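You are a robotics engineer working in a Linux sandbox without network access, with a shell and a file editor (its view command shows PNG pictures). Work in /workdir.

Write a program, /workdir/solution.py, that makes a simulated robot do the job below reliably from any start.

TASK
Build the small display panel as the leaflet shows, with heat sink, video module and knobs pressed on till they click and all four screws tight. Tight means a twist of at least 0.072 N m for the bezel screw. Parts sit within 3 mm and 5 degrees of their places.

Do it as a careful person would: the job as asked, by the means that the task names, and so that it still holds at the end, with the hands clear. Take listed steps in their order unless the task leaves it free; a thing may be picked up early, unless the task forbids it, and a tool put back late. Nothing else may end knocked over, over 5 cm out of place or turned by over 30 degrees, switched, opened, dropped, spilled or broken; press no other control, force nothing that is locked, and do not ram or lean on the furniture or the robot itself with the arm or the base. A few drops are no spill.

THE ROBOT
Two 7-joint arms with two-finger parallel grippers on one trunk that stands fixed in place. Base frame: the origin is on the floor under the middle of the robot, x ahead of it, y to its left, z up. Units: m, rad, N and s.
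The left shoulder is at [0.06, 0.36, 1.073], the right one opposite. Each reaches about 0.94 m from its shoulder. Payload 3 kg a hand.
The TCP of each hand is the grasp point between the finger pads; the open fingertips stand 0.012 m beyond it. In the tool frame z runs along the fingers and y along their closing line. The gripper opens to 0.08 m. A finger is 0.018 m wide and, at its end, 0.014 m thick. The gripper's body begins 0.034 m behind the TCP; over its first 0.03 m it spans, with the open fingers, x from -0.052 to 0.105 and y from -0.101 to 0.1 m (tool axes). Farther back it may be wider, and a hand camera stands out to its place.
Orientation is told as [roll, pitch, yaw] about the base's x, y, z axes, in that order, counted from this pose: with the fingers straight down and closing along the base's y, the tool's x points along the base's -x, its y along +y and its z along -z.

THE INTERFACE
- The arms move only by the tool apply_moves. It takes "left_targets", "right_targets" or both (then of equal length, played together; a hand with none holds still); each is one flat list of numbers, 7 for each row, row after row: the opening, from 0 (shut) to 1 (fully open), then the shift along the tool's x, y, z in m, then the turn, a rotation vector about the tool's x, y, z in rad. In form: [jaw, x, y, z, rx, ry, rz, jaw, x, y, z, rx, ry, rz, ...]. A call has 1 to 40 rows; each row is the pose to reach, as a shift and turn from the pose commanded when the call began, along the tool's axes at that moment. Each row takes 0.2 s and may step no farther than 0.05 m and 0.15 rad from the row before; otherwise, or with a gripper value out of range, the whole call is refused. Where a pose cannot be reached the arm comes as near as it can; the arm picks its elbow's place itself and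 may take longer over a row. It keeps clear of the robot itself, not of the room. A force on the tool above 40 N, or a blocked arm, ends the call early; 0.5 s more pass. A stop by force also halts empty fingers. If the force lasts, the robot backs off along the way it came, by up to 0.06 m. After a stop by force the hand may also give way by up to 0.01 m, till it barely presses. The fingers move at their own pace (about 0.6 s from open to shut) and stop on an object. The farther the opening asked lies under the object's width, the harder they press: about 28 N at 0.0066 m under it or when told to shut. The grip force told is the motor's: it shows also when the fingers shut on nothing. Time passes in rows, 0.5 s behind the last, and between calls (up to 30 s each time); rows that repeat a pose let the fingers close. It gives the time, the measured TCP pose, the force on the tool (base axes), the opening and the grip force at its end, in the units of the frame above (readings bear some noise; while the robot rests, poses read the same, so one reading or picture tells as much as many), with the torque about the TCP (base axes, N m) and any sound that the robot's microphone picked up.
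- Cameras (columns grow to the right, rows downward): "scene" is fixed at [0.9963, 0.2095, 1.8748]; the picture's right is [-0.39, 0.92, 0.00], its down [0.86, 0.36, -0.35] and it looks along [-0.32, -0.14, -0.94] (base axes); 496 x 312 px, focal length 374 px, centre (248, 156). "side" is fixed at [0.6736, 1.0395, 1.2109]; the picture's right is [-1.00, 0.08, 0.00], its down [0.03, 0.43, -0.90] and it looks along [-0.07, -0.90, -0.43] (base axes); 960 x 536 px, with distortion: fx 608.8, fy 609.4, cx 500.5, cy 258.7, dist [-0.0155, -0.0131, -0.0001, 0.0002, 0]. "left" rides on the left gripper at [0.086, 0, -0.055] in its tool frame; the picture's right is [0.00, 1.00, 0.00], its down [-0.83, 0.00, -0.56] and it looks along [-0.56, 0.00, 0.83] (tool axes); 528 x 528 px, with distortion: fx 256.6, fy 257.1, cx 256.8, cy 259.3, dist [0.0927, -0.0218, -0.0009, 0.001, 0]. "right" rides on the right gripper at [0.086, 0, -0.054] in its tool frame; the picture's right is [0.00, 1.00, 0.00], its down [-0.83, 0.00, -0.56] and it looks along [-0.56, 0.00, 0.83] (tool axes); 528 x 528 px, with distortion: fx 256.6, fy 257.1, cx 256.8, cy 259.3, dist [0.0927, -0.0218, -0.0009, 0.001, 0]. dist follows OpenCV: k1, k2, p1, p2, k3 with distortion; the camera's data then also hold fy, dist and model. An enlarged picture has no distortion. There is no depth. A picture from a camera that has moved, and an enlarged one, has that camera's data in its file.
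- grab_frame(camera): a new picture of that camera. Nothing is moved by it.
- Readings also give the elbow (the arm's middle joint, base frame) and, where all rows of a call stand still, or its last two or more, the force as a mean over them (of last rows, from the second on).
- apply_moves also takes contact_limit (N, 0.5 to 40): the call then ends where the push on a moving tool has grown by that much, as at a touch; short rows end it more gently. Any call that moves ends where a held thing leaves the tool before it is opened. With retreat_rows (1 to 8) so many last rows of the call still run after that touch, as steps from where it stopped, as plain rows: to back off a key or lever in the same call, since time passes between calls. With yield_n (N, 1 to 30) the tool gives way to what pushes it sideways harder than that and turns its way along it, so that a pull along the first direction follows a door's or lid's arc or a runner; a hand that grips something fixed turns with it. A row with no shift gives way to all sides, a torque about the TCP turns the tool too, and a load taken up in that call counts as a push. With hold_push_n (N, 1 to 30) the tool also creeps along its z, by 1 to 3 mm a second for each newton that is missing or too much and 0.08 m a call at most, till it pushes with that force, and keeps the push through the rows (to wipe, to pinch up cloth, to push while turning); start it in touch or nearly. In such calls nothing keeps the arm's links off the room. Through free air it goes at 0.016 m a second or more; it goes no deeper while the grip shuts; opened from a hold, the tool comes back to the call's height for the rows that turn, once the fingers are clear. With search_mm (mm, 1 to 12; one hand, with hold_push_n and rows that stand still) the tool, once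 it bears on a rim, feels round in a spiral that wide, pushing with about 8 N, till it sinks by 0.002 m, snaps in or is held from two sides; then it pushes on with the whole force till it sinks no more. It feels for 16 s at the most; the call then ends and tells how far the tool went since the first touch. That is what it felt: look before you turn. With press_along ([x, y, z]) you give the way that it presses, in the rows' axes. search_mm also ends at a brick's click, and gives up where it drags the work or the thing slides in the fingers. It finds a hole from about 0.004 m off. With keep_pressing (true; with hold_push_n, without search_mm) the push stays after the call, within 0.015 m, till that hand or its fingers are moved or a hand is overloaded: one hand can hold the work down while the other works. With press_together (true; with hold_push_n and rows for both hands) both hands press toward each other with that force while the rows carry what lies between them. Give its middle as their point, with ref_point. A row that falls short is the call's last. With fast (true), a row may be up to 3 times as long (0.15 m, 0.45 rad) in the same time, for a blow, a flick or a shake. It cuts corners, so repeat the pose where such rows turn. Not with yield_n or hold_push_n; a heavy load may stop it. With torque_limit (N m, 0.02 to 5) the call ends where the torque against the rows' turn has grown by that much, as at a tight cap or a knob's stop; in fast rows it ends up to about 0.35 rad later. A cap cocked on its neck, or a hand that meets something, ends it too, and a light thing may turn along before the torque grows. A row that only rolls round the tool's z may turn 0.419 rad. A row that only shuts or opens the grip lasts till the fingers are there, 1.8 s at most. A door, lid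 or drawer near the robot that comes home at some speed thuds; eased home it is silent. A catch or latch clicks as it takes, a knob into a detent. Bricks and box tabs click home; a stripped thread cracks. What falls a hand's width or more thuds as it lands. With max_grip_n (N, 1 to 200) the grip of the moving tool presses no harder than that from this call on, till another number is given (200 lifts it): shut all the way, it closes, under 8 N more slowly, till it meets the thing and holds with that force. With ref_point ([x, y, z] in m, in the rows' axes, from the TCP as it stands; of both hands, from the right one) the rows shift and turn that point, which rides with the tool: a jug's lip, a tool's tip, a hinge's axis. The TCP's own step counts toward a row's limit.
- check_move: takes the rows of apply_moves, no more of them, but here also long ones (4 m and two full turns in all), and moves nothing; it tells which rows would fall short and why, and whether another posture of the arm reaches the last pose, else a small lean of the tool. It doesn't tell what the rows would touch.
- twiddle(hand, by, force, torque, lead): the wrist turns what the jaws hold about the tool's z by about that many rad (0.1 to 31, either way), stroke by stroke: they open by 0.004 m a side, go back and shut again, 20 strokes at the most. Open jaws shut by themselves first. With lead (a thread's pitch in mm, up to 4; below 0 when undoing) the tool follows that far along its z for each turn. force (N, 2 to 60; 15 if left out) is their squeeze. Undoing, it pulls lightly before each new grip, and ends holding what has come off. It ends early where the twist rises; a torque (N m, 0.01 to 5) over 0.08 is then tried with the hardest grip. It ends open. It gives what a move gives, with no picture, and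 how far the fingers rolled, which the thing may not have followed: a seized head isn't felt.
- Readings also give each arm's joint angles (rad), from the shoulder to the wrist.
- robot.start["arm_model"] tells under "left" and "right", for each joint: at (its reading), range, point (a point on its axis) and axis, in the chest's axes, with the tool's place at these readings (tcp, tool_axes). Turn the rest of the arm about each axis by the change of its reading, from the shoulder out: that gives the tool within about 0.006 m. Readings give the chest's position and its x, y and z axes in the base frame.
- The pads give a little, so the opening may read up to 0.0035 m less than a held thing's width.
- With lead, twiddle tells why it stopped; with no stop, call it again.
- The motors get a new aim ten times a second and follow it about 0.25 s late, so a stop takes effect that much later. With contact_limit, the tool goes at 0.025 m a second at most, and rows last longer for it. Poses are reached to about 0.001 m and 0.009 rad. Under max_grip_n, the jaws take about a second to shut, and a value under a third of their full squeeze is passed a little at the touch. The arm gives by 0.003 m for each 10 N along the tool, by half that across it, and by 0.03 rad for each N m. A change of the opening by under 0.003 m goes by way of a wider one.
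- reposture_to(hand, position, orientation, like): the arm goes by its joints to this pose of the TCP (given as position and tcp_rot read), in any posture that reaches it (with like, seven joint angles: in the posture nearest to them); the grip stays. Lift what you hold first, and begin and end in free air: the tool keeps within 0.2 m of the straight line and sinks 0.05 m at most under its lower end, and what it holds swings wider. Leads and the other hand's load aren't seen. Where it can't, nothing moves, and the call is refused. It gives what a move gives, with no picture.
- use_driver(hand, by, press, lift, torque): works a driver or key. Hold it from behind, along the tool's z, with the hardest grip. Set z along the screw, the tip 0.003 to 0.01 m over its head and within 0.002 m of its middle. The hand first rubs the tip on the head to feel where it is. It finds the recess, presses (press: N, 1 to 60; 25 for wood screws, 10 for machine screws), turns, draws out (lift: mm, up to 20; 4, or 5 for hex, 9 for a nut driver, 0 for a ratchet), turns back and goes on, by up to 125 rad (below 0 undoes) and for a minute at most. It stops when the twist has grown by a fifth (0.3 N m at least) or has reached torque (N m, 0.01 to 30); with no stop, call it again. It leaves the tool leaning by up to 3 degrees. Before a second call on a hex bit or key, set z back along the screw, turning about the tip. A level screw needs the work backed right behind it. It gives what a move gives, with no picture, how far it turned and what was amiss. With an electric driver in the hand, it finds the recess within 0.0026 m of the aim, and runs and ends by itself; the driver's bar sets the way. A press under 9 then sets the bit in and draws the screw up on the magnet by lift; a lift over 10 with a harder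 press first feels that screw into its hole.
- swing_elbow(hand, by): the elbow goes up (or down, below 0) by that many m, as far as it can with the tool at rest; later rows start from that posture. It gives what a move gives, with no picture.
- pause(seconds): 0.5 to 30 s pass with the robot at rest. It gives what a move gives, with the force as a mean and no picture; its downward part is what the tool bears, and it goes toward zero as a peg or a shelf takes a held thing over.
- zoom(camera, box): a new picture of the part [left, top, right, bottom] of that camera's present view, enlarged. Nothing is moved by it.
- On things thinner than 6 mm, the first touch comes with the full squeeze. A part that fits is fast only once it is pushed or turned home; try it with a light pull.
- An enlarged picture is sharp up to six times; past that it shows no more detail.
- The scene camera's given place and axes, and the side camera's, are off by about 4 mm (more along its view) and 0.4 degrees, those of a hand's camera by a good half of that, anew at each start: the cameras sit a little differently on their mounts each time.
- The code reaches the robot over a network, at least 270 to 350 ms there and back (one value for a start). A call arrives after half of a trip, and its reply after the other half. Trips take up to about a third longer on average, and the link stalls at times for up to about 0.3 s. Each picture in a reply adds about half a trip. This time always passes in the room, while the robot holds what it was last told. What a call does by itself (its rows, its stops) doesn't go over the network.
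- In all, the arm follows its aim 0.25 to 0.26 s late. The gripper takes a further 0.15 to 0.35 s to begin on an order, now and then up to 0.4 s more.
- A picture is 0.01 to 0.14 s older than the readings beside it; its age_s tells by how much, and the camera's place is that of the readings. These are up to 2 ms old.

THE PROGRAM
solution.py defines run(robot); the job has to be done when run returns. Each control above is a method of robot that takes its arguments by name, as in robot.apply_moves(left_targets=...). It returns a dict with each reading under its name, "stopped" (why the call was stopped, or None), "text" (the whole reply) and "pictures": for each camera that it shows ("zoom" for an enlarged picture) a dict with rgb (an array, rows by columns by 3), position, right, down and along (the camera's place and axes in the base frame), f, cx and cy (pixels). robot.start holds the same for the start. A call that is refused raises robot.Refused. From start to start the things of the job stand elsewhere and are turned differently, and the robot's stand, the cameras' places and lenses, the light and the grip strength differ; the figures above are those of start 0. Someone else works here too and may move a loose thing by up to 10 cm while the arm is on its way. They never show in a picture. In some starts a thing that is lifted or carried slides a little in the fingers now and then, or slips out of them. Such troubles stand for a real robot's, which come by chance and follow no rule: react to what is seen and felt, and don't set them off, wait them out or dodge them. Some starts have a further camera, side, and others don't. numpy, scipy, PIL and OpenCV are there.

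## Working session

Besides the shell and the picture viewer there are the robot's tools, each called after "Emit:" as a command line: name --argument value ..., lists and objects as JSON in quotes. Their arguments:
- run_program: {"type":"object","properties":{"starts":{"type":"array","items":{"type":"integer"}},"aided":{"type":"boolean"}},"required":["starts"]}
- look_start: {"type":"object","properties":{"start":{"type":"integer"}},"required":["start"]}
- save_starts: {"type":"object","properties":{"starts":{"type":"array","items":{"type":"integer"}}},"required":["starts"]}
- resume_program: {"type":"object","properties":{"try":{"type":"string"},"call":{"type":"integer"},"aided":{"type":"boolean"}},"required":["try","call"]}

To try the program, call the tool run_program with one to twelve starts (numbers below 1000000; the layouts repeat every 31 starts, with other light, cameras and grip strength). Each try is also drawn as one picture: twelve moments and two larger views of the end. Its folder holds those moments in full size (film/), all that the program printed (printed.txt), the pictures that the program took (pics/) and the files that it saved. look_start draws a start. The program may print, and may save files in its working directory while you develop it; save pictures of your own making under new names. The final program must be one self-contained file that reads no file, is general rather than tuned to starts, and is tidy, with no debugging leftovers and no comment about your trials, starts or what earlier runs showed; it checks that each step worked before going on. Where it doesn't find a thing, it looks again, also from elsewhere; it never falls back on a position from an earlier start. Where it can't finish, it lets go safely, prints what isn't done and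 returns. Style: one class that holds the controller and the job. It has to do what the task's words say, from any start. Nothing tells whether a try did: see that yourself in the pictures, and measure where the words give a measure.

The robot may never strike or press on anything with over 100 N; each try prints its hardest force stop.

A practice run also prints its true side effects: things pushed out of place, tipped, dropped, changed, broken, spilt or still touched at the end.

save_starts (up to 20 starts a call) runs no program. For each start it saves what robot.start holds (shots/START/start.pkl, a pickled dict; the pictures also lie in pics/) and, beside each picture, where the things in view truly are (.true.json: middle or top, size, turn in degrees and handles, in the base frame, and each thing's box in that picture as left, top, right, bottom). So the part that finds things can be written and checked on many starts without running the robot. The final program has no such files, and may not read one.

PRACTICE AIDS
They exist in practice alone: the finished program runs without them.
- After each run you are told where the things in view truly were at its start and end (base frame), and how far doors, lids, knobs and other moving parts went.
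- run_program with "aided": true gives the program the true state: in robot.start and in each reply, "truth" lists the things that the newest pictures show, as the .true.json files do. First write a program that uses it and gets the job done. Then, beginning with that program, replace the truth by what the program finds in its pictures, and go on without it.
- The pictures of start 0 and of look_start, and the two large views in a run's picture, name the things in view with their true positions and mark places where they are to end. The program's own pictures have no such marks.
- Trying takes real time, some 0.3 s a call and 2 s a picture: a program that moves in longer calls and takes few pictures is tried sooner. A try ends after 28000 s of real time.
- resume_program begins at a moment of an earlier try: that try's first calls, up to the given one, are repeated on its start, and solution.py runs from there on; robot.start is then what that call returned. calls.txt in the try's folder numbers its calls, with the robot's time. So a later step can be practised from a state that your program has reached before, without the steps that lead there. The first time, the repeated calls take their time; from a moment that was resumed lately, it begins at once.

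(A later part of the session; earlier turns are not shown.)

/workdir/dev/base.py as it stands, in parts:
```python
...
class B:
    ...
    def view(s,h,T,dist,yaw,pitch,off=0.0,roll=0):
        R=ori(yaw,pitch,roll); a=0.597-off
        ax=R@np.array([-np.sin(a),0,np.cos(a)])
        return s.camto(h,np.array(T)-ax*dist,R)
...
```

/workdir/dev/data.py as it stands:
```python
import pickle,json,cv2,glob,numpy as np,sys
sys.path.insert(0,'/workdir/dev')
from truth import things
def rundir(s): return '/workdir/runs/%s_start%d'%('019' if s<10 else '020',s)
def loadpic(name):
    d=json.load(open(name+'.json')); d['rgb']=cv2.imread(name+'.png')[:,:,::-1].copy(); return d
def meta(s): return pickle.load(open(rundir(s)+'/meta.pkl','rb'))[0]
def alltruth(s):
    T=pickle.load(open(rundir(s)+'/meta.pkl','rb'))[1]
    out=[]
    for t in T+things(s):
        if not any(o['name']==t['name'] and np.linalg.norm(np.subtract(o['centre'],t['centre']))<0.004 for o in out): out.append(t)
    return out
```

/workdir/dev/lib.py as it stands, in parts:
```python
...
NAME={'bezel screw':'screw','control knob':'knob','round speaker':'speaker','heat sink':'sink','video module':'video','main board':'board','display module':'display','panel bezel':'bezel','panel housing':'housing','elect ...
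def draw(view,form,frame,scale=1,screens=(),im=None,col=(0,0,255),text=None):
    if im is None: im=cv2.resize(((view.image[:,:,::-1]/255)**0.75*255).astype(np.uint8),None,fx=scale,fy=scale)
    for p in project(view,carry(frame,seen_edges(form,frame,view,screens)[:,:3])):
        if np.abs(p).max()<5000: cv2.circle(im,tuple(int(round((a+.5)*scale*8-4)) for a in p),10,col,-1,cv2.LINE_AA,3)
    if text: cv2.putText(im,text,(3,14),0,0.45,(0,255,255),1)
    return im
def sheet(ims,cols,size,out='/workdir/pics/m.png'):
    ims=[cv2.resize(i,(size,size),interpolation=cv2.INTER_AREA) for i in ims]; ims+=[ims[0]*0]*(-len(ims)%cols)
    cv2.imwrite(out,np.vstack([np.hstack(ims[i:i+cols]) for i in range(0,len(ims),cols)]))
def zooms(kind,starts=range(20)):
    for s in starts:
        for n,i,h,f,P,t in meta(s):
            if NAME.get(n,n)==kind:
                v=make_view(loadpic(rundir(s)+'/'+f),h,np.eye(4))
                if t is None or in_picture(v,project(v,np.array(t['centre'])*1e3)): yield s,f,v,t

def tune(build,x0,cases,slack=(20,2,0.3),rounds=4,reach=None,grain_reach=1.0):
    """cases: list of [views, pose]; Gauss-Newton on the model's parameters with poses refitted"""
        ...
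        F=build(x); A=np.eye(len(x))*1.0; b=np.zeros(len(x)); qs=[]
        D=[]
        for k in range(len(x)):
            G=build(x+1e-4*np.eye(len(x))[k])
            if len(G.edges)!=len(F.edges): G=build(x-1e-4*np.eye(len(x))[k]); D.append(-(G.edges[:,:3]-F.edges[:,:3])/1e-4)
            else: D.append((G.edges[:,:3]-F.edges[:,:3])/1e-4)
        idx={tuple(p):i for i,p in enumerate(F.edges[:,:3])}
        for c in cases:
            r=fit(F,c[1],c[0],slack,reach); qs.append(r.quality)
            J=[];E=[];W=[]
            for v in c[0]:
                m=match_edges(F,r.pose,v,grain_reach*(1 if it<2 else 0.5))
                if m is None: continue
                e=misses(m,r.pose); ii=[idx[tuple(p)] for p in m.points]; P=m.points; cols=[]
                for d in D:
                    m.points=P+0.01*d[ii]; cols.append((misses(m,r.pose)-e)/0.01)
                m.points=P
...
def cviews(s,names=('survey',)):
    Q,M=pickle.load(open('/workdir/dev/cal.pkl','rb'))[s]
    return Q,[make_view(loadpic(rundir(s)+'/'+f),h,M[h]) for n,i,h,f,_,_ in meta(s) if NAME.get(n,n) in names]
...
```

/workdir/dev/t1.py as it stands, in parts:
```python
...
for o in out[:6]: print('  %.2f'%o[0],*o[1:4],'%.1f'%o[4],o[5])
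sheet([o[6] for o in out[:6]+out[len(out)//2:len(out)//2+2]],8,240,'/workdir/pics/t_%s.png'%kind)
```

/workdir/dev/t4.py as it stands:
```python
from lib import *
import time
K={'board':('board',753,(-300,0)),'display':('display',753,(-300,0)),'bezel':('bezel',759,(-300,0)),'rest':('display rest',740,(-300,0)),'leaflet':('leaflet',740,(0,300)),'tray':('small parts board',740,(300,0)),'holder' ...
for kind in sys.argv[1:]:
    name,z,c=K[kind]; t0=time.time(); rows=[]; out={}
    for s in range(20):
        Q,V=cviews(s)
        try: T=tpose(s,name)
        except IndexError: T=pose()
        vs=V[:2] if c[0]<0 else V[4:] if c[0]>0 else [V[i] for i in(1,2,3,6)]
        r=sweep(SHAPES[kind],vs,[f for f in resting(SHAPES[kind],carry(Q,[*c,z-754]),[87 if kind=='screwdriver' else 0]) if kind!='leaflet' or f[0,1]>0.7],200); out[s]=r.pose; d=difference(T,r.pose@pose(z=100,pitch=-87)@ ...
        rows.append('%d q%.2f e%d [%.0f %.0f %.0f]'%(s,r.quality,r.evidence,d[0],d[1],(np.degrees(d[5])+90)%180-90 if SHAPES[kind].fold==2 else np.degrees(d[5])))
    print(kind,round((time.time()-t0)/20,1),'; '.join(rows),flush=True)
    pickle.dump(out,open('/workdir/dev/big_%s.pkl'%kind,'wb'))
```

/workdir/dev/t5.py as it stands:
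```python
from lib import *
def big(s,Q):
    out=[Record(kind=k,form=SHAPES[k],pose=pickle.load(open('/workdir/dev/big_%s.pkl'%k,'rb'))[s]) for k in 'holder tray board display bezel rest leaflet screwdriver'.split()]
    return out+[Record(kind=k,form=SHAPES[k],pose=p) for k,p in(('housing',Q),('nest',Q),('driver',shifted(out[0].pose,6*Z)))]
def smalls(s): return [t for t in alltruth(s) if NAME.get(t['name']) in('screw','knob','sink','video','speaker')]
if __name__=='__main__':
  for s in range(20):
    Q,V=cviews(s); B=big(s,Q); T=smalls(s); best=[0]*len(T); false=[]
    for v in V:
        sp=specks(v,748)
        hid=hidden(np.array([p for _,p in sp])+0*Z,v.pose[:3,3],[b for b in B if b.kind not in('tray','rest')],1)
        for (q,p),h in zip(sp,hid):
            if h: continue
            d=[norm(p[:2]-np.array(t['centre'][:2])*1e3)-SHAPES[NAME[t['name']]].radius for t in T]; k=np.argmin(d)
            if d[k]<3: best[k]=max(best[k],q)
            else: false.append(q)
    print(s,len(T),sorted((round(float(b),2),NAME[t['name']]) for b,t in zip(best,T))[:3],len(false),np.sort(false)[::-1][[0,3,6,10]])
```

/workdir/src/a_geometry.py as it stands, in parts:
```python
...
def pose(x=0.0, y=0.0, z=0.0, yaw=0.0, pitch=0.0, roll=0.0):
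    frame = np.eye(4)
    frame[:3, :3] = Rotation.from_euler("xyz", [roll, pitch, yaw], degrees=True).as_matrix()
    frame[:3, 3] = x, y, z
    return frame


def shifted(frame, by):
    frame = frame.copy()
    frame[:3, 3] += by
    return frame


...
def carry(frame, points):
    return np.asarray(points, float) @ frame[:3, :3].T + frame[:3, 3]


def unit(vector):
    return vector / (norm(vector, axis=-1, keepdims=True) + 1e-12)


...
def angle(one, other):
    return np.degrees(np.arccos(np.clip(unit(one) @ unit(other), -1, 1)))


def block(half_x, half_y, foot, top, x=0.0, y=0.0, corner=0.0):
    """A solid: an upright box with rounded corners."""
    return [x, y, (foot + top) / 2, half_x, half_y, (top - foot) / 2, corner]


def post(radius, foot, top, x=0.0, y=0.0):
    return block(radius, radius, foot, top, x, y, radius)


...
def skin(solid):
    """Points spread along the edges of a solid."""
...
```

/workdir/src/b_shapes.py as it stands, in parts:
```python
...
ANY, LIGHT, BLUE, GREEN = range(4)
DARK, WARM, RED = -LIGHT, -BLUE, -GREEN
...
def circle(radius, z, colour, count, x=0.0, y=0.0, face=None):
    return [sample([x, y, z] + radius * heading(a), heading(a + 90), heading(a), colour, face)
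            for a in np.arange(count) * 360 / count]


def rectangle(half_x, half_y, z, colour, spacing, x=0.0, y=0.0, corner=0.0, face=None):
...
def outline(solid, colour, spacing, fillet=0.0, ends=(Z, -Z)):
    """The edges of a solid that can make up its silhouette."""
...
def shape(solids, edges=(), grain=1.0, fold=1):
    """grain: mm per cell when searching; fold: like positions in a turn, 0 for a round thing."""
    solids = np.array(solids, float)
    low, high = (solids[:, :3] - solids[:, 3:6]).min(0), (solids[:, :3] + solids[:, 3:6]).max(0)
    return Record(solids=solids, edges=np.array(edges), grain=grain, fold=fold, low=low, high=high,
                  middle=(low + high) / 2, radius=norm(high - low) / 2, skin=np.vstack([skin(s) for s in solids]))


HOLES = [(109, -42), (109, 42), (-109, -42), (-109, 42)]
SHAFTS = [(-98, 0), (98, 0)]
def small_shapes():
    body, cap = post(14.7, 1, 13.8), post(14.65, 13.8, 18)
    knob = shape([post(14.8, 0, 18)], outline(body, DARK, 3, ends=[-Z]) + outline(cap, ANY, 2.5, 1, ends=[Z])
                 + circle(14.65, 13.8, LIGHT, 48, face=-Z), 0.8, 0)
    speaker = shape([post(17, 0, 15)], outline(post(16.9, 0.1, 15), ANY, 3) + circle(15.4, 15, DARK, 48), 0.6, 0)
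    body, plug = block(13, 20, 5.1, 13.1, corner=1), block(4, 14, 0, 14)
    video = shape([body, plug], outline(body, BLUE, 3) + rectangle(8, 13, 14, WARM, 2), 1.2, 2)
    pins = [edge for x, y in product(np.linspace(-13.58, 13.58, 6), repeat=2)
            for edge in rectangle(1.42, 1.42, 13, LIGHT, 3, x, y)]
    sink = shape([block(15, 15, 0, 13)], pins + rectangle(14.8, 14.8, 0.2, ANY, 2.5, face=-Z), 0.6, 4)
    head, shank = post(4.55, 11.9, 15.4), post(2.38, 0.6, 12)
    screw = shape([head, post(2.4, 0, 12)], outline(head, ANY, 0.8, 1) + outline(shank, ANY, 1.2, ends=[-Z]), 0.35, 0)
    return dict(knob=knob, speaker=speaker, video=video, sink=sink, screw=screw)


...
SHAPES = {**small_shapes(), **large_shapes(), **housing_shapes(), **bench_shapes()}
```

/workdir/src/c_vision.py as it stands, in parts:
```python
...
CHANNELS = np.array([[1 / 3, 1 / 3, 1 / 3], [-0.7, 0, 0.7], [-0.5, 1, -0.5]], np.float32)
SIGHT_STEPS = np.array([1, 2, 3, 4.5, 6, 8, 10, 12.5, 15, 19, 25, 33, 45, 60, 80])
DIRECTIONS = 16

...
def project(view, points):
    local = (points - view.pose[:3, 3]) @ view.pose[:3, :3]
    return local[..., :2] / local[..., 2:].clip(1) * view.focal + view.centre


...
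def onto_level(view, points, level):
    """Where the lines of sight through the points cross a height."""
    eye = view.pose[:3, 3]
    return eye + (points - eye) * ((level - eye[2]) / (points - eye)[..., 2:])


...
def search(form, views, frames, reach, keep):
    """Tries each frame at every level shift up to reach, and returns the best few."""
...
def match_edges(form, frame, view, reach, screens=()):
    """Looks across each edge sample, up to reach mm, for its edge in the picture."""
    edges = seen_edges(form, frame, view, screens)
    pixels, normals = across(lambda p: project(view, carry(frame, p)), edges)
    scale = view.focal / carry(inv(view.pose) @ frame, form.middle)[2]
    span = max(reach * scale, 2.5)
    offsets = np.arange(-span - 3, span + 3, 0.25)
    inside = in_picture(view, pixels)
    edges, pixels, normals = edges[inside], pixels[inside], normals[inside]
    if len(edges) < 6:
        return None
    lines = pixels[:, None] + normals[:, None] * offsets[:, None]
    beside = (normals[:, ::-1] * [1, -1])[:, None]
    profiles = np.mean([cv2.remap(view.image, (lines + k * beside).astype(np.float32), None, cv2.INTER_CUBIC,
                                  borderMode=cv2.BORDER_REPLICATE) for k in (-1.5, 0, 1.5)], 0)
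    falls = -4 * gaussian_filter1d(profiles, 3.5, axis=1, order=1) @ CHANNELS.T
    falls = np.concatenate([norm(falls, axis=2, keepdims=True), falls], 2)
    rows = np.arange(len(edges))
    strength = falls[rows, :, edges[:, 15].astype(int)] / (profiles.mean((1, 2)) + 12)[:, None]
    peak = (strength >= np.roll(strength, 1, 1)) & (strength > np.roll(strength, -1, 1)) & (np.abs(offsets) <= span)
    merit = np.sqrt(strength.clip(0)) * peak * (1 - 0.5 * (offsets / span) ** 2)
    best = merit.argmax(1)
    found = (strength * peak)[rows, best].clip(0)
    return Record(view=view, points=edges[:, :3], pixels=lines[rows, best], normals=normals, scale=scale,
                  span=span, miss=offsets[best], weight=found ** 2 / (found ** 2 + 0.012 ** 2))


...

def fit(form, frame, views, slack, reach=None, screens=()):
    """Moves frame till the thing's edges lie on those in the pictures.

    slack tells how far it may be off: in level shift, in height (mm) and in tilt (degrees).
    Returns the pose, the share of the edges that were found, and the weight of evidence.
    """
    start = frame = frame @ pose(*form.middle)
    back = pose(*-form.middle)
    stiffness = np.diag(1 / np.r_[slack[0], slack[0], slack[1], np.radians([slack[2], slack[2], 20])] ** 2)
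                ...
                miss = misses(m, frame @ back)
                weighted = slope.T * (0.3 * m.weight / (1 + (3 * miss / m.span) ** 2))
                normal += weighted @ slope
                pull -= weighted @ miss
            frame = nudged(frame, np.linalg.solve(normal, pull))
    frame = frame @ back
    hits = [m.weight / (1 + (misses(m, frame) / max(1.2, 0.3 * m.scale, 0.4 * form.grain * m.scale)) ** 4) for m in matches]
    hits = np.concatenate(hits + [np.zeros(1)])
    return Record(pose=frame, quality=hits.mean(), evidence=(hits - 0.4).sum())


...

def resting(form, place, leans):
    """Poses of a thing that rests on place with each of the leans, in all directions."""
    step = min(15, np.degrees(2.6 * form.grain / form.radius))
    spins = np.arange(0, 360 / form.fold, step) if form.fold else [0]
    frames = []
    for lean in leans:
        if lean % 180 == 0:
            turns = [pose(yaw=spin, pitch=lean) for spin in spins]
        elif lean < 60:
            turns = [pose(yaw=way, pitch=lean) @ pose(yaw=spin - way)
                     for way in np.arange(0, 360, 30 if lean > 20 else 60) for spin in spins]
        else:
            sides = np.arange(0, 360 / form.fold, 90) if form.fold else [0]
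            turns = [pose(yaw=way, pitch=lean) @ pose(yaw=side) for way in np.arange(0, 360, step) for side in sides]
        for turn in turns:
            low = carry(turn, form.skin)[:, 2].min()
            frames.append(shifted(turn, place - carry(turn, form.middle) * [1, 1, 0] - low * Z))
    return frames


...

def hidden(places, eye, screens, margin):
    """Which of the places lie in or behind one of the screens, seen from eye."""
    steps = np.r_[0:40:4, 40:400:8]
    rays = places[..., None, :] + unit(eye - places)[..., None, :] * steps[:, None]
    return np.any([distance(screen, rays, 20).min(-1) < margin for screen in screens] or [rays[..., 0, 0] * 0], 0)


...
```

```bash
cd /workdir && python3 - <<'E'
p='src/c_vision.py'; s=open(p).read()
a=s.index('def hidden(')
s=s[:a]+'''def silhouette(view, points):
    mask = np.zeros(view.image.shape[:2], np.uint8)
    points = points[carry(inv(view.pose), points)[:, 2] > 10]
    if len(points):
        cv2.fillConvexPoly(mask, cv2.convexHull(np.rint(project(view, points)).astype(np.int32)), 1)
    return mask


def covered(view, things):
    """The pixels that known things account for. The top of a plate stays open: parts may lie there."""
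    mask, rim = np.zeros(view.image.shape[:2], np.uint8), np.ones((7, 7))
    for thing in things:
        parts = np.max([silhouette(view, carry(thing.pose, skin(solid))) for solid in thing.form.solids], 0)
        parts = cv2.dilate(parts, rim)
        if thing.kind in PLATES:
            top = thing.form.skin[thing.form.skin[:, 2] > thing.form.high[2] - 0.1]
            parts &= ~cv2.erode(silhouette(view, carry(thing.pose, top)), rim)
        mask |= parts
    return mask > 0


def specks(view, things):
    """Places on the bench that show detail which no known thing accounts for, each with a score."""
    free = ~covered(view, things)
    channels = cv2.GaussianBlur(np.log(view.image + 12) @ CHANNELS.T, (0, 0), 1)
    detail = (norm(np.gradient(channels * [1, 2, 2], axis=(0, 1)), axis=(0, 3)) / 0.03 - 0.5).clip(0, 1)
    plain = free & (detail == 0)
    if not plain.any():
        return []
    bench = plain & (norm((channels - np.median(channels[plain], 0)) / [0.5, 0.06, 0.06], axis=2) < 1)
    patches = cv2.findNonZero(cv2.erode(bench.astype(np.uint8), np.ones((7, 7))))
    weight = np.full(free.shape, 0.1)
    if patches is not None:
        cv2.fillConvexPoly(weight, cv2.convexHull(patches), 1)
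    score = cv2.GaussianBlur(detail * free * weight, (0, 0), 6, borderType=cv2.BORDER_CONSTANT)
    rows, columns = np.nonzero((score == cv2.dilate(score, np.ones((21, 21)))) & (score > 0.06))
    rays = np.c_[(np.c_[columns, rows] - view.centre) / view.focal, np.ones(len(rows))]
    return list(zip(score[rows, columns], onto_level(view, carry(view.pose, rays), BENCH + 10)))
'''
open(p,'w').write(s)
p='src/b_shapes.py'; s=open(p).read()
s=s.replace("HOLES = [","BENCH = 740.0\nPLATES = (\"tray\", \"rest\")\nHOLES = [")
open(p,'w').write(s)
p='dev/t5.py'; s=open(p).read()
s=s[:s.index("if __name__")]+'''if __name__=='__main__':
  ims=[]
  for s in range(20):
    Q,V=cviews(s); B=big(s,Q); T=smalls(s); best=[0]*len(T); false=[]
    crop=lambda v,p,t:cv2.putText(cv2.getRectSubPix(v.image[:,:,::-1].astype(np.uint8),(110,110),tuple(map(float,project(v,p)))),t,(1,10),0,0.4,(0,0,255))
    for v in V:
        for q,p in specks(v,B):
            d=[norm(p[:2]-onto_level(v,np.array(t['centre'])*1e3,750)[:2])-SHAPES[NAME[t['name']]].radius for t in T]; k=np.argmin(d)
            if d[k]<3: best[k]=max(best[k],q)
            else: false.append((q,crop(v,p,'%d F%.2f'%(s,q))))
    false.sort(key=lambda a:-a[0]); ims+=[f[1] for f in false[:3]]
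    for b,t in zip(best,T):
        if b<0.35:
            p=np.array(t['centre'])*1e3
            for v in sorted(V,key=lambda v:norm(project(v,p)-264))[:2]: ims.append(crop(v,p,'%d MISS %.2f'%(s,b)))
    print(s,len(T),sorted((round(float(b),2),NAME[t['name']]) for b,t in zip(best,T))[:3],len(false),np.array([f[0] for f in false])[[0,3,6,10]])
  sheet(ims,13,110)
'''
open(p,'w').write(s)
E
cd dev; python3 t5.py
```

```text
0 9 [(0.71, 'screw'), (0.73, 'knob'), (0.79, 'screw')] 208 [0.82 0.78 0.62 0.56]
1 9 [(0.69, 'screw'), (0.73, 'screw'), (0.81, 'video')] 219 [0.78 0.7  0.64 0.62]
2 9 [(0.54, 'screw'), (0.81, 'knob'), (0.82, 'screw')] 212 [0.82 0.79 0.76 0.62]
3 9 [(0.78, 'screw'), (0.79, 'screw'), (0.82, 'screw')] 199 [0.77 0.72 0.71 0.62]
4 9 [(0.75, 'screw'), (0.85, 'screw'), (0.86, 'video')] 206 [0.83 0.74 0.69 0.65]
5 9 [(0.56, 'screw'), (0.8, 'screw'), (0.8, 'video')] 220 [0.8  0.79 0.76 0.65]
6 9 [(0.78, 'screw'), (0.84, 'screw'), (0.85, 'screw')] 229 [0.83 0.72 0.71 0.69]
7 9 [(0.68, 'screw'), (0.8, 'screw'), (0.86, 'screw')] 189 [0.82 0.65 0.62 0.57]
8 9 [(0.79, 'knob'), (0.8, 'screw'), (0.81, 'screw')] 212 [0.82 0.71 0.65 0.58]
9 9 [(0.79, 'screw'), (0.82, 'knob'), (0.88, 'knob')] 208 [0.83 0.75 0.73 0.61]
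10 9 [(0.8, 'video'), (0.83, 'screw'), (0.86, 'knob')] 186 [0.76 0.73 0.68 0.55]
11 9 [(0.68, 'knob'), (0.74, 'screw'), (0.74, 'screw')] 209 [0.82 0.81 0.79 0.65]
12 9 [(0.7, 'screw'), (0.7, 'video'), (0.75, 'knob')] 224 [0.75 0.72 0.64 0.55]
13 9 [(0.75, 'video'), (0.78, 'screw'), (0.84, 'screw')] 186 [0.83 0.7  0.67 0.59]
14 9 [(0.73, 'speaker'), (0.74, 'screw'), (0.82, 'screw')] 205 [0.79 0.72 0.67 0.54]
15 9 [(0.73, 'knob'), (0.76, 'screw'), (0.78, 'speaker')] 239 [0.79 0.67 0.63 0.58]
16 9 [(0.74, 'knob'), (0.74, 'speaker'), (0.82, 'screw')] 224 [0.8  0.69 0.69 0.67]
17 9 [(0.7, 'screw'), (0.79, 'knob'), (0.8, 'screw')] 211 [0.74 0.68 0.64 0.55]
18 9 [(0.82, 'screw'), (0.87, 'screw'), (0.87, 'screw')] 224 [0.77 0.7  0.65 0.58]
19 9 [(0.62, 'screw'), (0.68, 'knob'), (0.78, 'screw')] 194 [0.77 0.76 0.64 0.6 ]
```

View /workdir/pics/m.png

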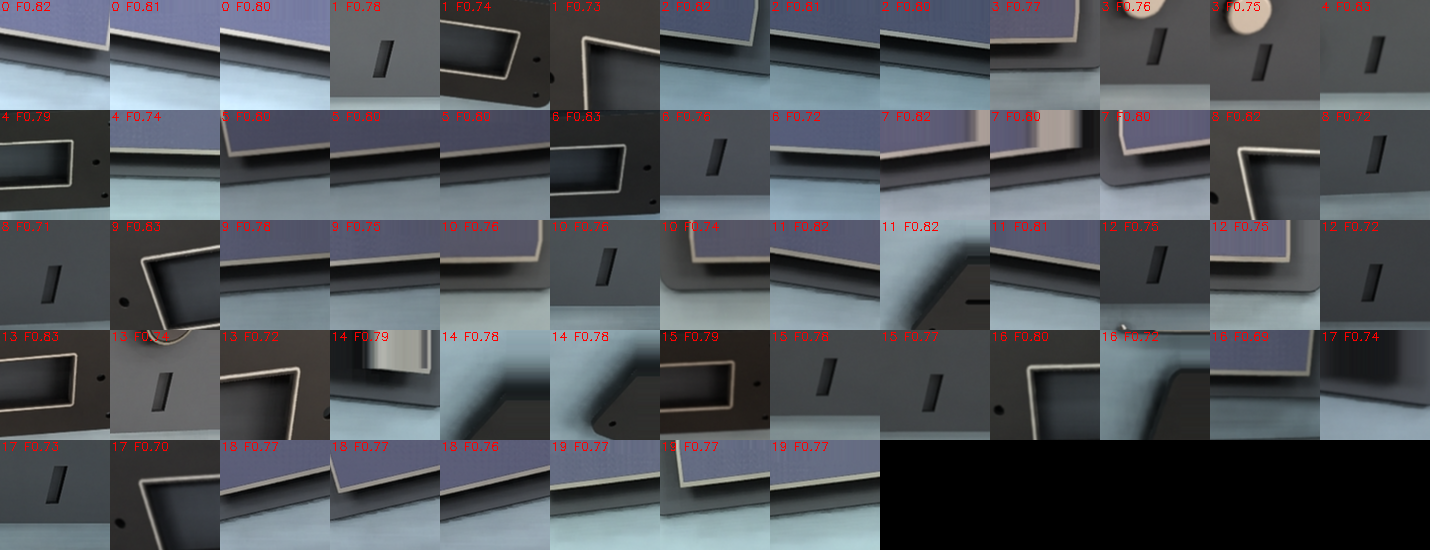

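```bash
cd /workdir && python3 - <<'E'
p='src/c_vision.py'; s=open(p).read()
s=s.replace('''    detail = (norm(np.gradient(channels * [1, 2, 2], axis=(0, 1)), axis=(0, 3)) / 0.03 - 0.5).clip(0, 1)
''','''    down, right = np.gradient(channels * [1, 2, 2], axis=(0, 1))
    slopes = ((right + 1j * down) ** 2).sum(2)
    detail = (np.sqrt(np.abs(slopes)) / 0.04 - 0.4).clip(0, 1)
''')
s=s.replace('''    score = cv2.GaussianBlur(detail * free * weight, (0, 0), 6, borderType=cv2.BORDER_CONSTANT)
''','''    ways = np.angle(slopes)
    votes = np.dstack([np.ones_like(ways), np.cos(ways), np.sin(ways)]) * (detail * free * weight)[..., None]
    pooled = [cv2.GaussianBlur(votes, (0, 0), size, borderType=cv2.BORDER_CONSTANT) for size in (6, 16)]
    score = np.max([v[..., 0] - 1.2 * norm(v[..., 1:], axis=2) for v in pooled], 0)  # straight edges cancel
''')
open(p,'w').write(s)
E
cd dev; sed -i 's/b<0.35/b<0.22/; s/\[\[0,3,6,10\]\]/[:12:3]/' t5.py; python3 t5.py
```

```text
0 9 [(0.28, 'knob'), (0.31, 'knob'), (0.32, 'speaker')] 27 [0.41 0.35 0.33 0.28]
1 9 [(0.31, 'knob'), (0.33, 'speaker'), (0.34, 'knob')] 26 [0.43 0.34 0.3  0.19]
2 9 [(0.29, 'knob'), (0.31, 'knob'), (0.31, 'speaker')] 24 [0.44 0.38 0.34 0.32]
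3 9 [(0.31, 'speaker'), (0.33, 'knob'), (0.42, 'knob')] 26 [0.42 0.36 0.32 0.3 ]
4 9 [(0.28, 'speaker'), (0.32, 'knob'), (0.33, 'knob')] 31 [0.43 0.39 0.35 0.33]
5 9 [(0.28, 'speaker'), (0.32, 'knob'), (0.32, 'screw')] 23 [0.43 0.36 0.33 0.28]
6 9 [(0.35, 'speaker'), (0.47, 'knob'), (0.51, 'knob')] 25 [0.44 0.37 0.34 0.3 ]
7 9 [(0.27, 'speaker'), (0.34, 'knob'), (0.54, 'knob')] 23 [0.42 0.39 0.25 0.12]
8 9 [(0.29, 'knob'), (0.33, 'knob'), (0.36, 'speaker')] 21 [0.46 0.4  0.33 0.3 ]
9 9 [(0.3, 'knob'), (0.32, 'knob'), (0.33, 'speaker')] 27 [0.4  0.37 0.33 0.3 ]
10 9 [(0.3, 'knob'), (0.34, 'speaker'), (0.39, 'knob')] 30 [0.44 0.36 0.31 0.29]
11 9 [(0.29, 'knob'), (0.31, 'speaker'), (0.33, 'knob')] 25 [0.43 0.4  0.36 0.32]
12 9 [(0.3, 'knob'), (0.32, 'speaker'), (0.47, 'knob')] 28 [0.42 0.38 0.34 0.3 ]
13 9 [(0.3, 'knob'), (0.37, 'speaker'), (0.49, 'knob')] 27 [0.46 0.38 0.34 0.26]
14 9 [(0.29, 'speaker'), (0.35, 'knob'), (0.4, 'knob')] 26 [0.45 0.35 0.32 0.2 ]
15 9 [(0.27, 'speaker'), (0.29, 'knob'), (0.34, 'knob')] 22 [0.43 0.39 0.35 0.29]
16 9 [(0.28, 'knob'), (0.29, 'speaker'), (0.55, 'knob')] 29 [0.43 0.4  0.33 0.27]
17 9 [(0.29, 'knob'), (0.33, 'speaker'), (0.37, 'knob')] 25 [0.4  0.36 0.33 0.29]
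18 9 [(0.36, 'speaker'), (0.42, 'knob'), (0.6, 'knob')] 23 [0.4  0.38 0.34 0.22]
19 9 [(0.28, 'knob'), (0.3, 'knob'), (0.51, 'speaker')] 24 [0.45 0.36 0.32 0.24]
```

View /workdir/pics/m.png

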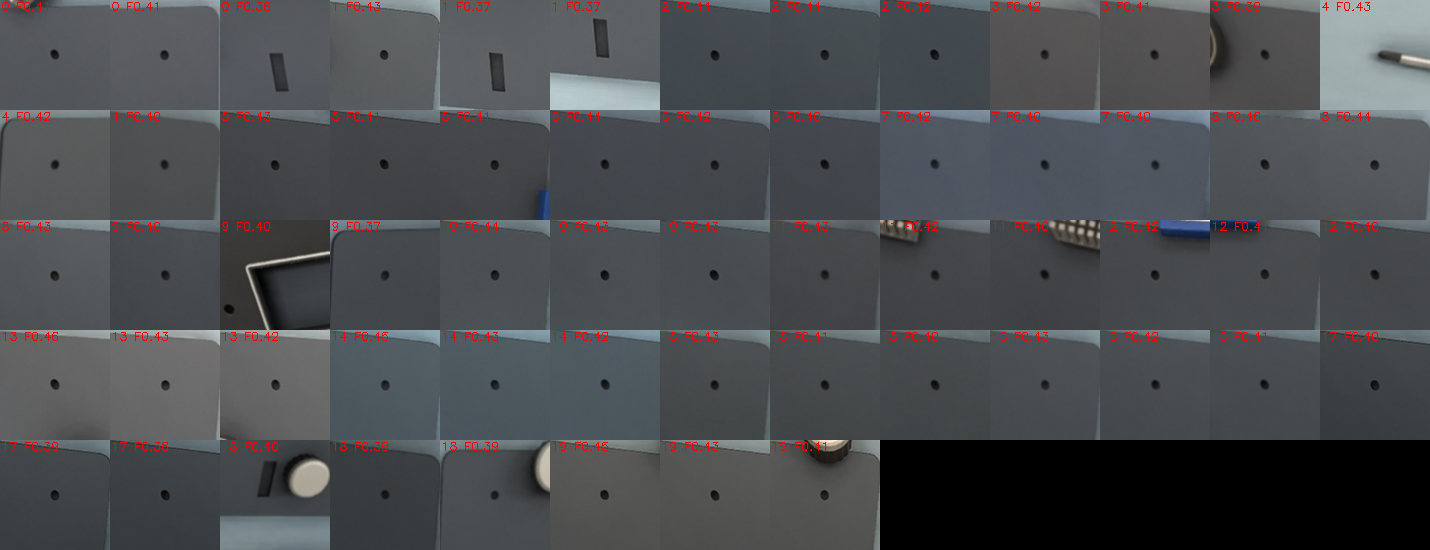

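```bash
cd /workdir && python3 - <<'E'
p='src/c_vision.py'; s=open(p).read()
s=s.replace('''    bench = plain & (norm((channels - np.median(channels[plain], 0)) / [0.5, 0.06, 0.06], axis=2) < 1)
''','''    channels -= np.median(channels[plain & (channels[..., 0] >= np.median(channels[plain, 0]))], 0)
    detail *= cv2.dilate(channels[..., 0], np.ones((9, 9))) > -0.6
    bench = plain & (norm(channels / [0.6, 0.07, 0.07], axis=2) < 1)
''')
a=s.index('def resting('); b=s.index('def silhouette(')
s=s[:a]+'''def attitudes(form, centre, leans):
    """Poses of a thing with its middle at centre, for each of the leans and in all directions."""
    step = min(15, np.degrees(2.6 * form.grain / form.radius))
    spins = np.arange(0, 360 / form.fold, step) if form.fold else [0]
    turns = []
    for lean in leans:
        if lean % 180 == 0:
            turns += [pose(yaw=spin, pitch=lean) for spin in spins]
        elif lean < 60:
            turns += [pose(yaw=way, pitch=lean) @ pose(yaw=spin - way)
                      for way in np.arange(0, 360, 30 if lean > 20 else 60) for spin in spins]
        else:
            sides = np.arange(0, 360 / form.fold, 90) if form.fold else [0]
            turns += [pose(yaw=way, pitch=lean) @ pose(yaw=side) for way in np.arange(0, 360, step) for side in sides]
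    return [shifted(turn, centre - carry(turn, form.middle)) for turn in turns]


def best_fit(form, guesses, views, slack, screens=()):
    return max((fit(form, guess, views, slack, screens) for guess in guesses), key=lambda found: found.evidence)


def locate(form, views, frames, reach, slack, screens=()):
    """The best fit of a thing that lies like one of the frames, within reach of it and at any height."""
    if len(views) > 1:
        normal, pull = 1e-4 * np.eye(3), 1e-4 * carry(frames[0], form.middle)
        for view in views:
            centre = carry(locate(form, [view], frames, reach, slack, screens).pose, form.middle)
            sight = unit(centre - view.pose[:3, 3])
            normal += np.eye(3) - np.outer(sight, sight)
            pull += centre - sight * (sight @ centre)
        frames = [shifted(frame, np.linalg.solve(normal, pull) - carry(frame, form.middle)) for frame in frames]
        reach = 4 * form.grain
    return best_fit(form, search(form, views, frames, reach, 4), views, slack, screens)


def sweep(form, views, frames, reach):
    """The best fit of a large thing at the height of the frames, anywhere within reach of them."""
    count = int(np.ceil(reach * np.ptp(carry(frames[0], form.edges[:, :3])[:, 2]) / (2400 * form.grain))) or 1
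    offsets = (2 * np.arange(count) + 1 - count) * reach / count
    guesses = [guess for x, y in product(offsets, repeat=2)
               for guess in search(form, views, [shifted(frame, [x, y, 0]) for frame in frames], reach / count, 3)]
    return best_fit(form, guesses, views, (20, 0.1, 0.02))


'''+s[b:]
s=s.replace("def fit(form, frame, views, slack, reach=None, screens=()):","def fit(form, frame, views, slack, screens=(), reach=None):")
open(p,'w').write(s)
p='dev/lib.py'; s=open(p).read()
s=s.replace("r=fit(F,c[1],c[0],slack,reach)","r=fit(F,c[1],c[0],slack,reach=reach)")
open(p,'w').write(s)
E
cd dev; sed -i "s/resting(SHAPES\[kind\],carry(Q,\[\*c,z-754\])/attitudes(SHAPES[kind],carry(Q,[*c,z-754+(13 if kind=='screwdriver' else SHAPES[kind].middle[2])])/" t4.py; python3 t4.py holder screwdriver | sed 's/ e[0-9]* / /g' > /tmp/a.txt &
python3 -c "
from lib import *
F=SHAPES['screw']; ims=[]
for s,f,v,t in list(zooms('screw')):
    c=np.array(t['centre'])*1e3
    r=locate(F,[v],attitudes(F,c,[0,15,30,78]),10,(20,2,10))
    p=project(v,carry(r.pose,F.middle)); k=v.focal/norm(c-v.pose[:3,3])
    im=cv2.getRectSubPix(draw(v,F,r.pose),(int(24*k),)*2,tuple(map(float,p))); im=cv2.resize(im,(180,180))
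    e=abs(angle(r.pose[:3,2],Z)-t['tilt'])
    ims.append((r.quality-e/100,cv2.putText(im,'%d %.2f %d/%d'%(s,r.quality,angle(r.pose[:3,2],Z),t['tilt']),(2,12),0,0.4,(0,255,255))))
ims.sort(key=lambda a:a[0]); print(len(ims))
sheet([i[1] for i in ims[:16]+ims[16::6][:16]],8,180)
"; wait; cat /tmp/a.txt
```

```text
165
holder 1.2 0 q0.83 [-1 1 0]; 1 q0.90 [0 0 1]; 2 q0.93 [-0 -1 0]; 3 q0.88 [1 1 0]; 4 q0.92 [967 -307 -56]; 5 q0.93 [-0 1 0]; 6 q0.86 [972 -204 83]; 7 q0.83 [1 -0 -0]; 8 q0.90 [1 1 0]; 9 q0.89 [-0 -1 -0]; 10 q0.93 [0 -0 0]; 11 q0.91 [1 0 0]; 12 q0.92 [1022 -244 79]; 13 q0.79 [0 1 0]; 14 q0.94 [-1 -1 0]; 15 q0.91 [1 0 -0]; 16 q0.88 [2 -0 1]; 17 q0.94 [-1 -0 0]; 18 q0.89 [0 -0 -0]; 19 q0.86 [0 -1 -0]
screwdriver 4.3 0 q0.56 [-1 1 -0]; 1 q0.63 [-1 0 -1]; 2 q0.64 [-0 -1 -0]; 3 q0.63 [-0 3 -0]; 4 q0.64 [-1 4 -0]; 5 q0.58 [-1 2 0]; 6 q0.60 [1 4 -1]; 7 q0.60 [-0 1 -0]; 8 q0.63 [-0 0 0]; 9 q0.59 [-1 3 -1]; 10 q0.66 [-0 1 -0]; 11 q0.59 [0 1 -0]; 12 q0.59 [0 3 0]; 13 q0.60 [-0 1 -1]; 14 q0.59 [-1 -0 -0]; 15 q0.59 [-0 1 -0]; 16 q0.56 [0 1 -1]; 17 q0.61 [742 -235 -90]; 18 q0.60 [-0 3 -0]; 19 q0.63 [-0 1 -1]
```

View /workdir/pics/m.png

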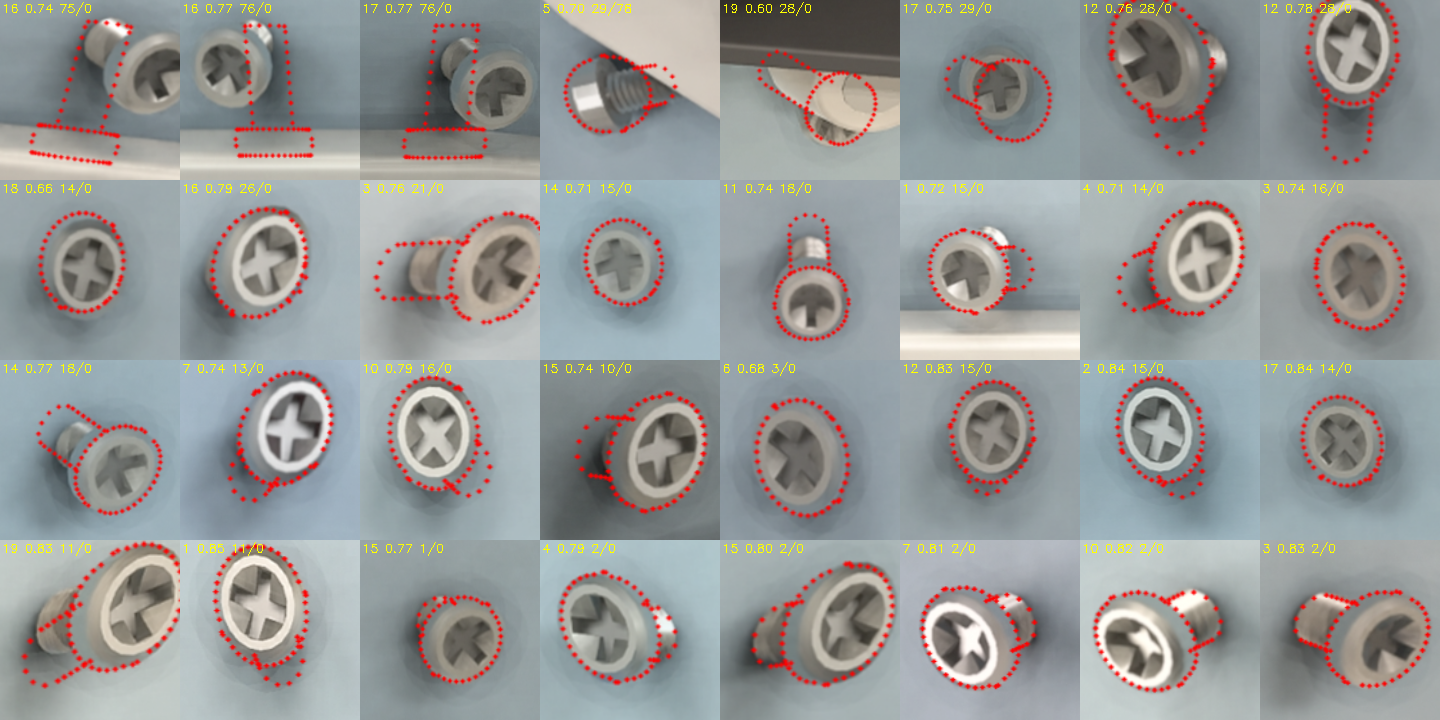

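```bash
cd /workdir && sed -i 's/weight=found \*\* 2 \/ (found \*\* 2 + 0.012 \*\* 2)/weight=found ** 4 \/ (found ** 4 + FAINT ** 4)/; s/^DIRECTIONS = 16/DIRECTIONS = 16\nFAINT = 0.018/' src/c_vision.py && cd dev && cat > t2.py <<'E'
from lib import *
def screw(x):
    return shape([post(x[0],x[1],x[3]),post(x[4],0,12)],circle(x[0],x[1],ANY,32,face=-Z)+circle(x[2],x[3],ANY,32,face=Z)+outline(post(x[4],x[5],12),ANY,1.25,ends=[-Z])+circle(x[6],15.7,LIGHT,30)+circle(x[7],15.7,DARK,24),0.35,0)
def video(x):
    return shape([block(13,20,x[0],x[1],corner=1)],rectangle(x[2],x[3],x[0],BLUE,3.1,face=-Z,corner=1)+rectangle(x[2],x[3],x[1],BLUE,3.1,face=Z,corner=1)+rectangle(x[4],x[5],14,WARM,2.1),1.2,2)
def knob(x):
    body,cap=post(x[0],0,x[1]),post(x[2],x[1],18)
    return shape([body,cap],circle(x[0],x[3],DARK,32,face=-Z)+circle(x[4],x[5],ANY,32,face=Z)+circle(x[2],x[1],LIGHT,40,face=-Z),0.8,0)
CAL=pickle.load(open('cal.pkl','rb'))
for kind,build,x0 in [('screw',screw,[4.6,12,4.5,14.4,2.4,0.5,3.85,3.1]),('video',video,[5.1,13.1,13,20,8,13]),('knob',knob,[14.7,13.8,14.65,1,14.38,17.7])]:
    F=build(np.array(x0,float)); cases=[]
    for s,f,v,t in list(zooms(kind))[::2 if kind=='screw' else 1]:
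        if t['tilt']>1: continue
        v.pose=v.told@CAL[s][1][v.hand]
        c=np.array(t['centre'])*1e3; c[2]=t['foot_top_z'][0]*1e3+F.middle[2]
        cases.append([[v],search(F,[v],attitudes(F,c,[0]),6,1)[0]])
    print(kind,len(cases)); print(tune(build,x0,cases,(20,0.5,0.1),5))
E
python3 t2.py
```

```text
screw 82
  q [0.56 0.76] [ 4.6  12.    4.5  14.4   2.4   0.5   3.85  3.1 ]
  q [0.61 0.86] [ 4.48 11.95  4.41 14.35  2.4   1.03  3.7   2.87]
  q [0.57 0.85] [ 4.43 11.78  4.35 14.29  2.41  1.06  3.65  2.84]
  q [0.6  0.86] [ 4.46 11.7   4.49 13.94  2.43  0.9   3.62  2.85]
  q [0.59 0.86] [ 4.47 11.69  4.53 13.89  2.43  0.87  3.62  2.85]
[ 4.47 11.68  4.54 13.91  2.43  0.86  3.62  2.85]
video 39
  q [0.87 0.97] [ 5.1 13.1 13.  20.   8.  13. ]
  q [0.94 0.98] [ 5.26 12.9  12.88 19.89  8.04 13.05]
  q [0.94 0.98] [ 5.24 12.92 12.86 19.88  8.04 13.05]
  q [0.94 0.99] [ 5.27 12.86 12.89 19.9   8.04 13.05]
  q [0.94 0.98] [ 5.28 12.84 12.9  19.91  8.04 13.05]
[ 5.29 12.83 12.9  19.91  8.04 13.05]
knob 83
  q [0.67 0.85] [14.7  13.8  14.65  1.   14.38 17.7 ]
  q [0.83 0.9 ] [14.66 13.29 14.49  1.75 14.46 17.79]
  q [0.84 0.91] [14.66 13.3  14.48  2.06 14.47 17.84]
  q [0.85 0.91] [14.68 13.35 14.48  2.2  14.47 17.9 ]
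  q [0.85 0.91] [14.68 13.43 14.47  2.31 14.46 17.97]
[14.69 13.5  14.47  2.42 14.46 18.05]
```

```bash
cd /workdir && python3 - <<'E'
p='src/b_shapes.py'; s=open(p).read()
a=s.index('    body, cap = post(14.7'); b=s.index('    speaker = shape')
s=s[:a]+'''    body, cap = post(14.68, 2.2, 13.4), post(14.47, 13.4, 18)
    knob = shape([post(14.7, 0, 18)], outline(body, DARK, 3, ends=[-Z]) + outline(cap, ANY, 2.5, ends=[Z])
                 + circle(14.47, 13.4, LIGHT, 48, face=-Z), 0.8, 0)
'''+s[b:]
s=s.replace("block(13, 20, 5.1, 13.1, corner=1)","block(12.9, 19.9, 5.3, 12.85, corner=1)").replace("rectangle(8, 13, 14","rectangle(8.04, 13.05, 14")
a=s.index('    head, shank = '); b=s.index('    return dict(knob')
s=s[:a]+'''    head, shank = post(4.5, 11.7, 14), post(2.43, 0.8, 11.7)
    crown = circle(3.62, 15.7, LIGHT, 24) + circle(2.85, 15.7, DARK, 24)
    screw = shape([head, post(3.6, 14, 15.7), post(2.4, 0, 12)],
                  outline(head, ANY, 0.8) + outline(shank, ANY, 1.2, ends=[-Z]) + crown, 0.3, 0)
'''+s[b:]
open(p,'w').write(s)
p='src/c_vision.py'; s=open(p).read()
s=s.replace("evidence=(hits - 0.4).sum())","evidence=(hits - 0.4 - 0.05 * (tilt(frame) > 8)).sum())")
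open(p,'w').write(s)
p='src/a_geometry.py'; s=open(p).read()
s=s.replace("def block(","def tilt(frame):\n    return angle(frame[:3, 2], Z)\n\n\ndef block(")
open(p,'w').write(s)
E
cd dev; cat > t6.py <<'E'
from lib import *
import time
KS=['screw','knob','speaker','video','sink']; CAL=pickle.load(open('cal.pkl','rb'))
for kind in sys.argv[1:]:
    F=SHAPES[kind]; ims=[]; neg=[]; t0=time.time(); n=0
    for k2 in KS:
        for s,f,v,t in list(zooms(k2))[::1 if k2==kind else 12 if k2=='screw' else 4]:
            v.pose=v.told@CAL[s][1][v.hand]
            c=np.array(t['centre'])*1e3; n+=1
            r=locate(F,[v],attitudes(F,c+[3,2,0],[0,25,80] if kind=='screw' else [0,15,30]),F.radius*0.7,(20,3,6))
            p=project(v,carry(r.pose,F.middle)); k=v.focal/norm(c-v.pose[:3,3])
            im=cv2.getRectSubPix(draw(v,F,r.pose),(int(2.7*F.radius*k),)*2,tuple(map(float,p))); im=cv2.resize(im,(150,150),interpolation=cv2.INTER_AREA)
            e=abs(tilt(r.pose)-t['tilt'])
            im=cv2.putText(im,'%d %.2f %d/%d'%(s,r.quality,tilt(r.pose),t['tilt']),(2,12),0,0.4,(0,255,255))
            (ims if k2==kind else neg).append((r.quality,e,im))
    ims.sort(key=lambda a:a[0]-a[1]/100); neg.sort(key=lambda a:-a[0])
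    print(kind,len(ims),'t',round((time.time()-t0)/n,2),'q',np.percentile([i[0] for i in ims],[0,5,25,50]),'tilt',np.percentile([i[1] for i in ims],[50,90,97]),'neg',np.array([i[0] for i in neg[:5]]),flush=True)
    sheet([i[2] for i in ims[:7]+neg[:3]],10,150,'/workdir/pics/t_%s.png'%kind)
E
python3 t6.py video sink > /tmp/a.txt & python3 t6.py screw knob speaker; wait; cat /tmp/a.txt; python3 -c "
import cv2,numpy as np
cv2.imwrite('/workdir/pics/m.png',np.vstack([cv2.imread('/workdir/pics/t_%s.png'%k) for k in ['screw','knob','speaker','video','sink']]))"
```

```text
screw 165 t 0.23 q [0.48 0.62 0.76 0.86] tilt [0.33 1.85 3.15] neg [0.62 0.62 0.58 0.56 0.55]
knob 84 t 0.13 q [0.72 0.77 0.86 0.89] tilt [ 0.68 14.07 20.58] neg [0.91 0.91 0.79 0.77 0.76]
speaker 34 t 0.18 q [0.87 0.91 0.94 0.96] tilt [0.79 1.94 3.23] neg [0.53 0.53 0.52 0.5  0.49]
video 44 t 0.48 q [0.88 0.94 0.98 0.99] tilt [0.56 4.25 7.66] neg [0.35 0.3  0.25 0.24 0.23]
sink 42 t 0.5 q [0.93 0.94 0.96 0.98] tilt [0.79 2.12 6.26] neg [0.29 0.27 0.26 0.25 0.25]
```

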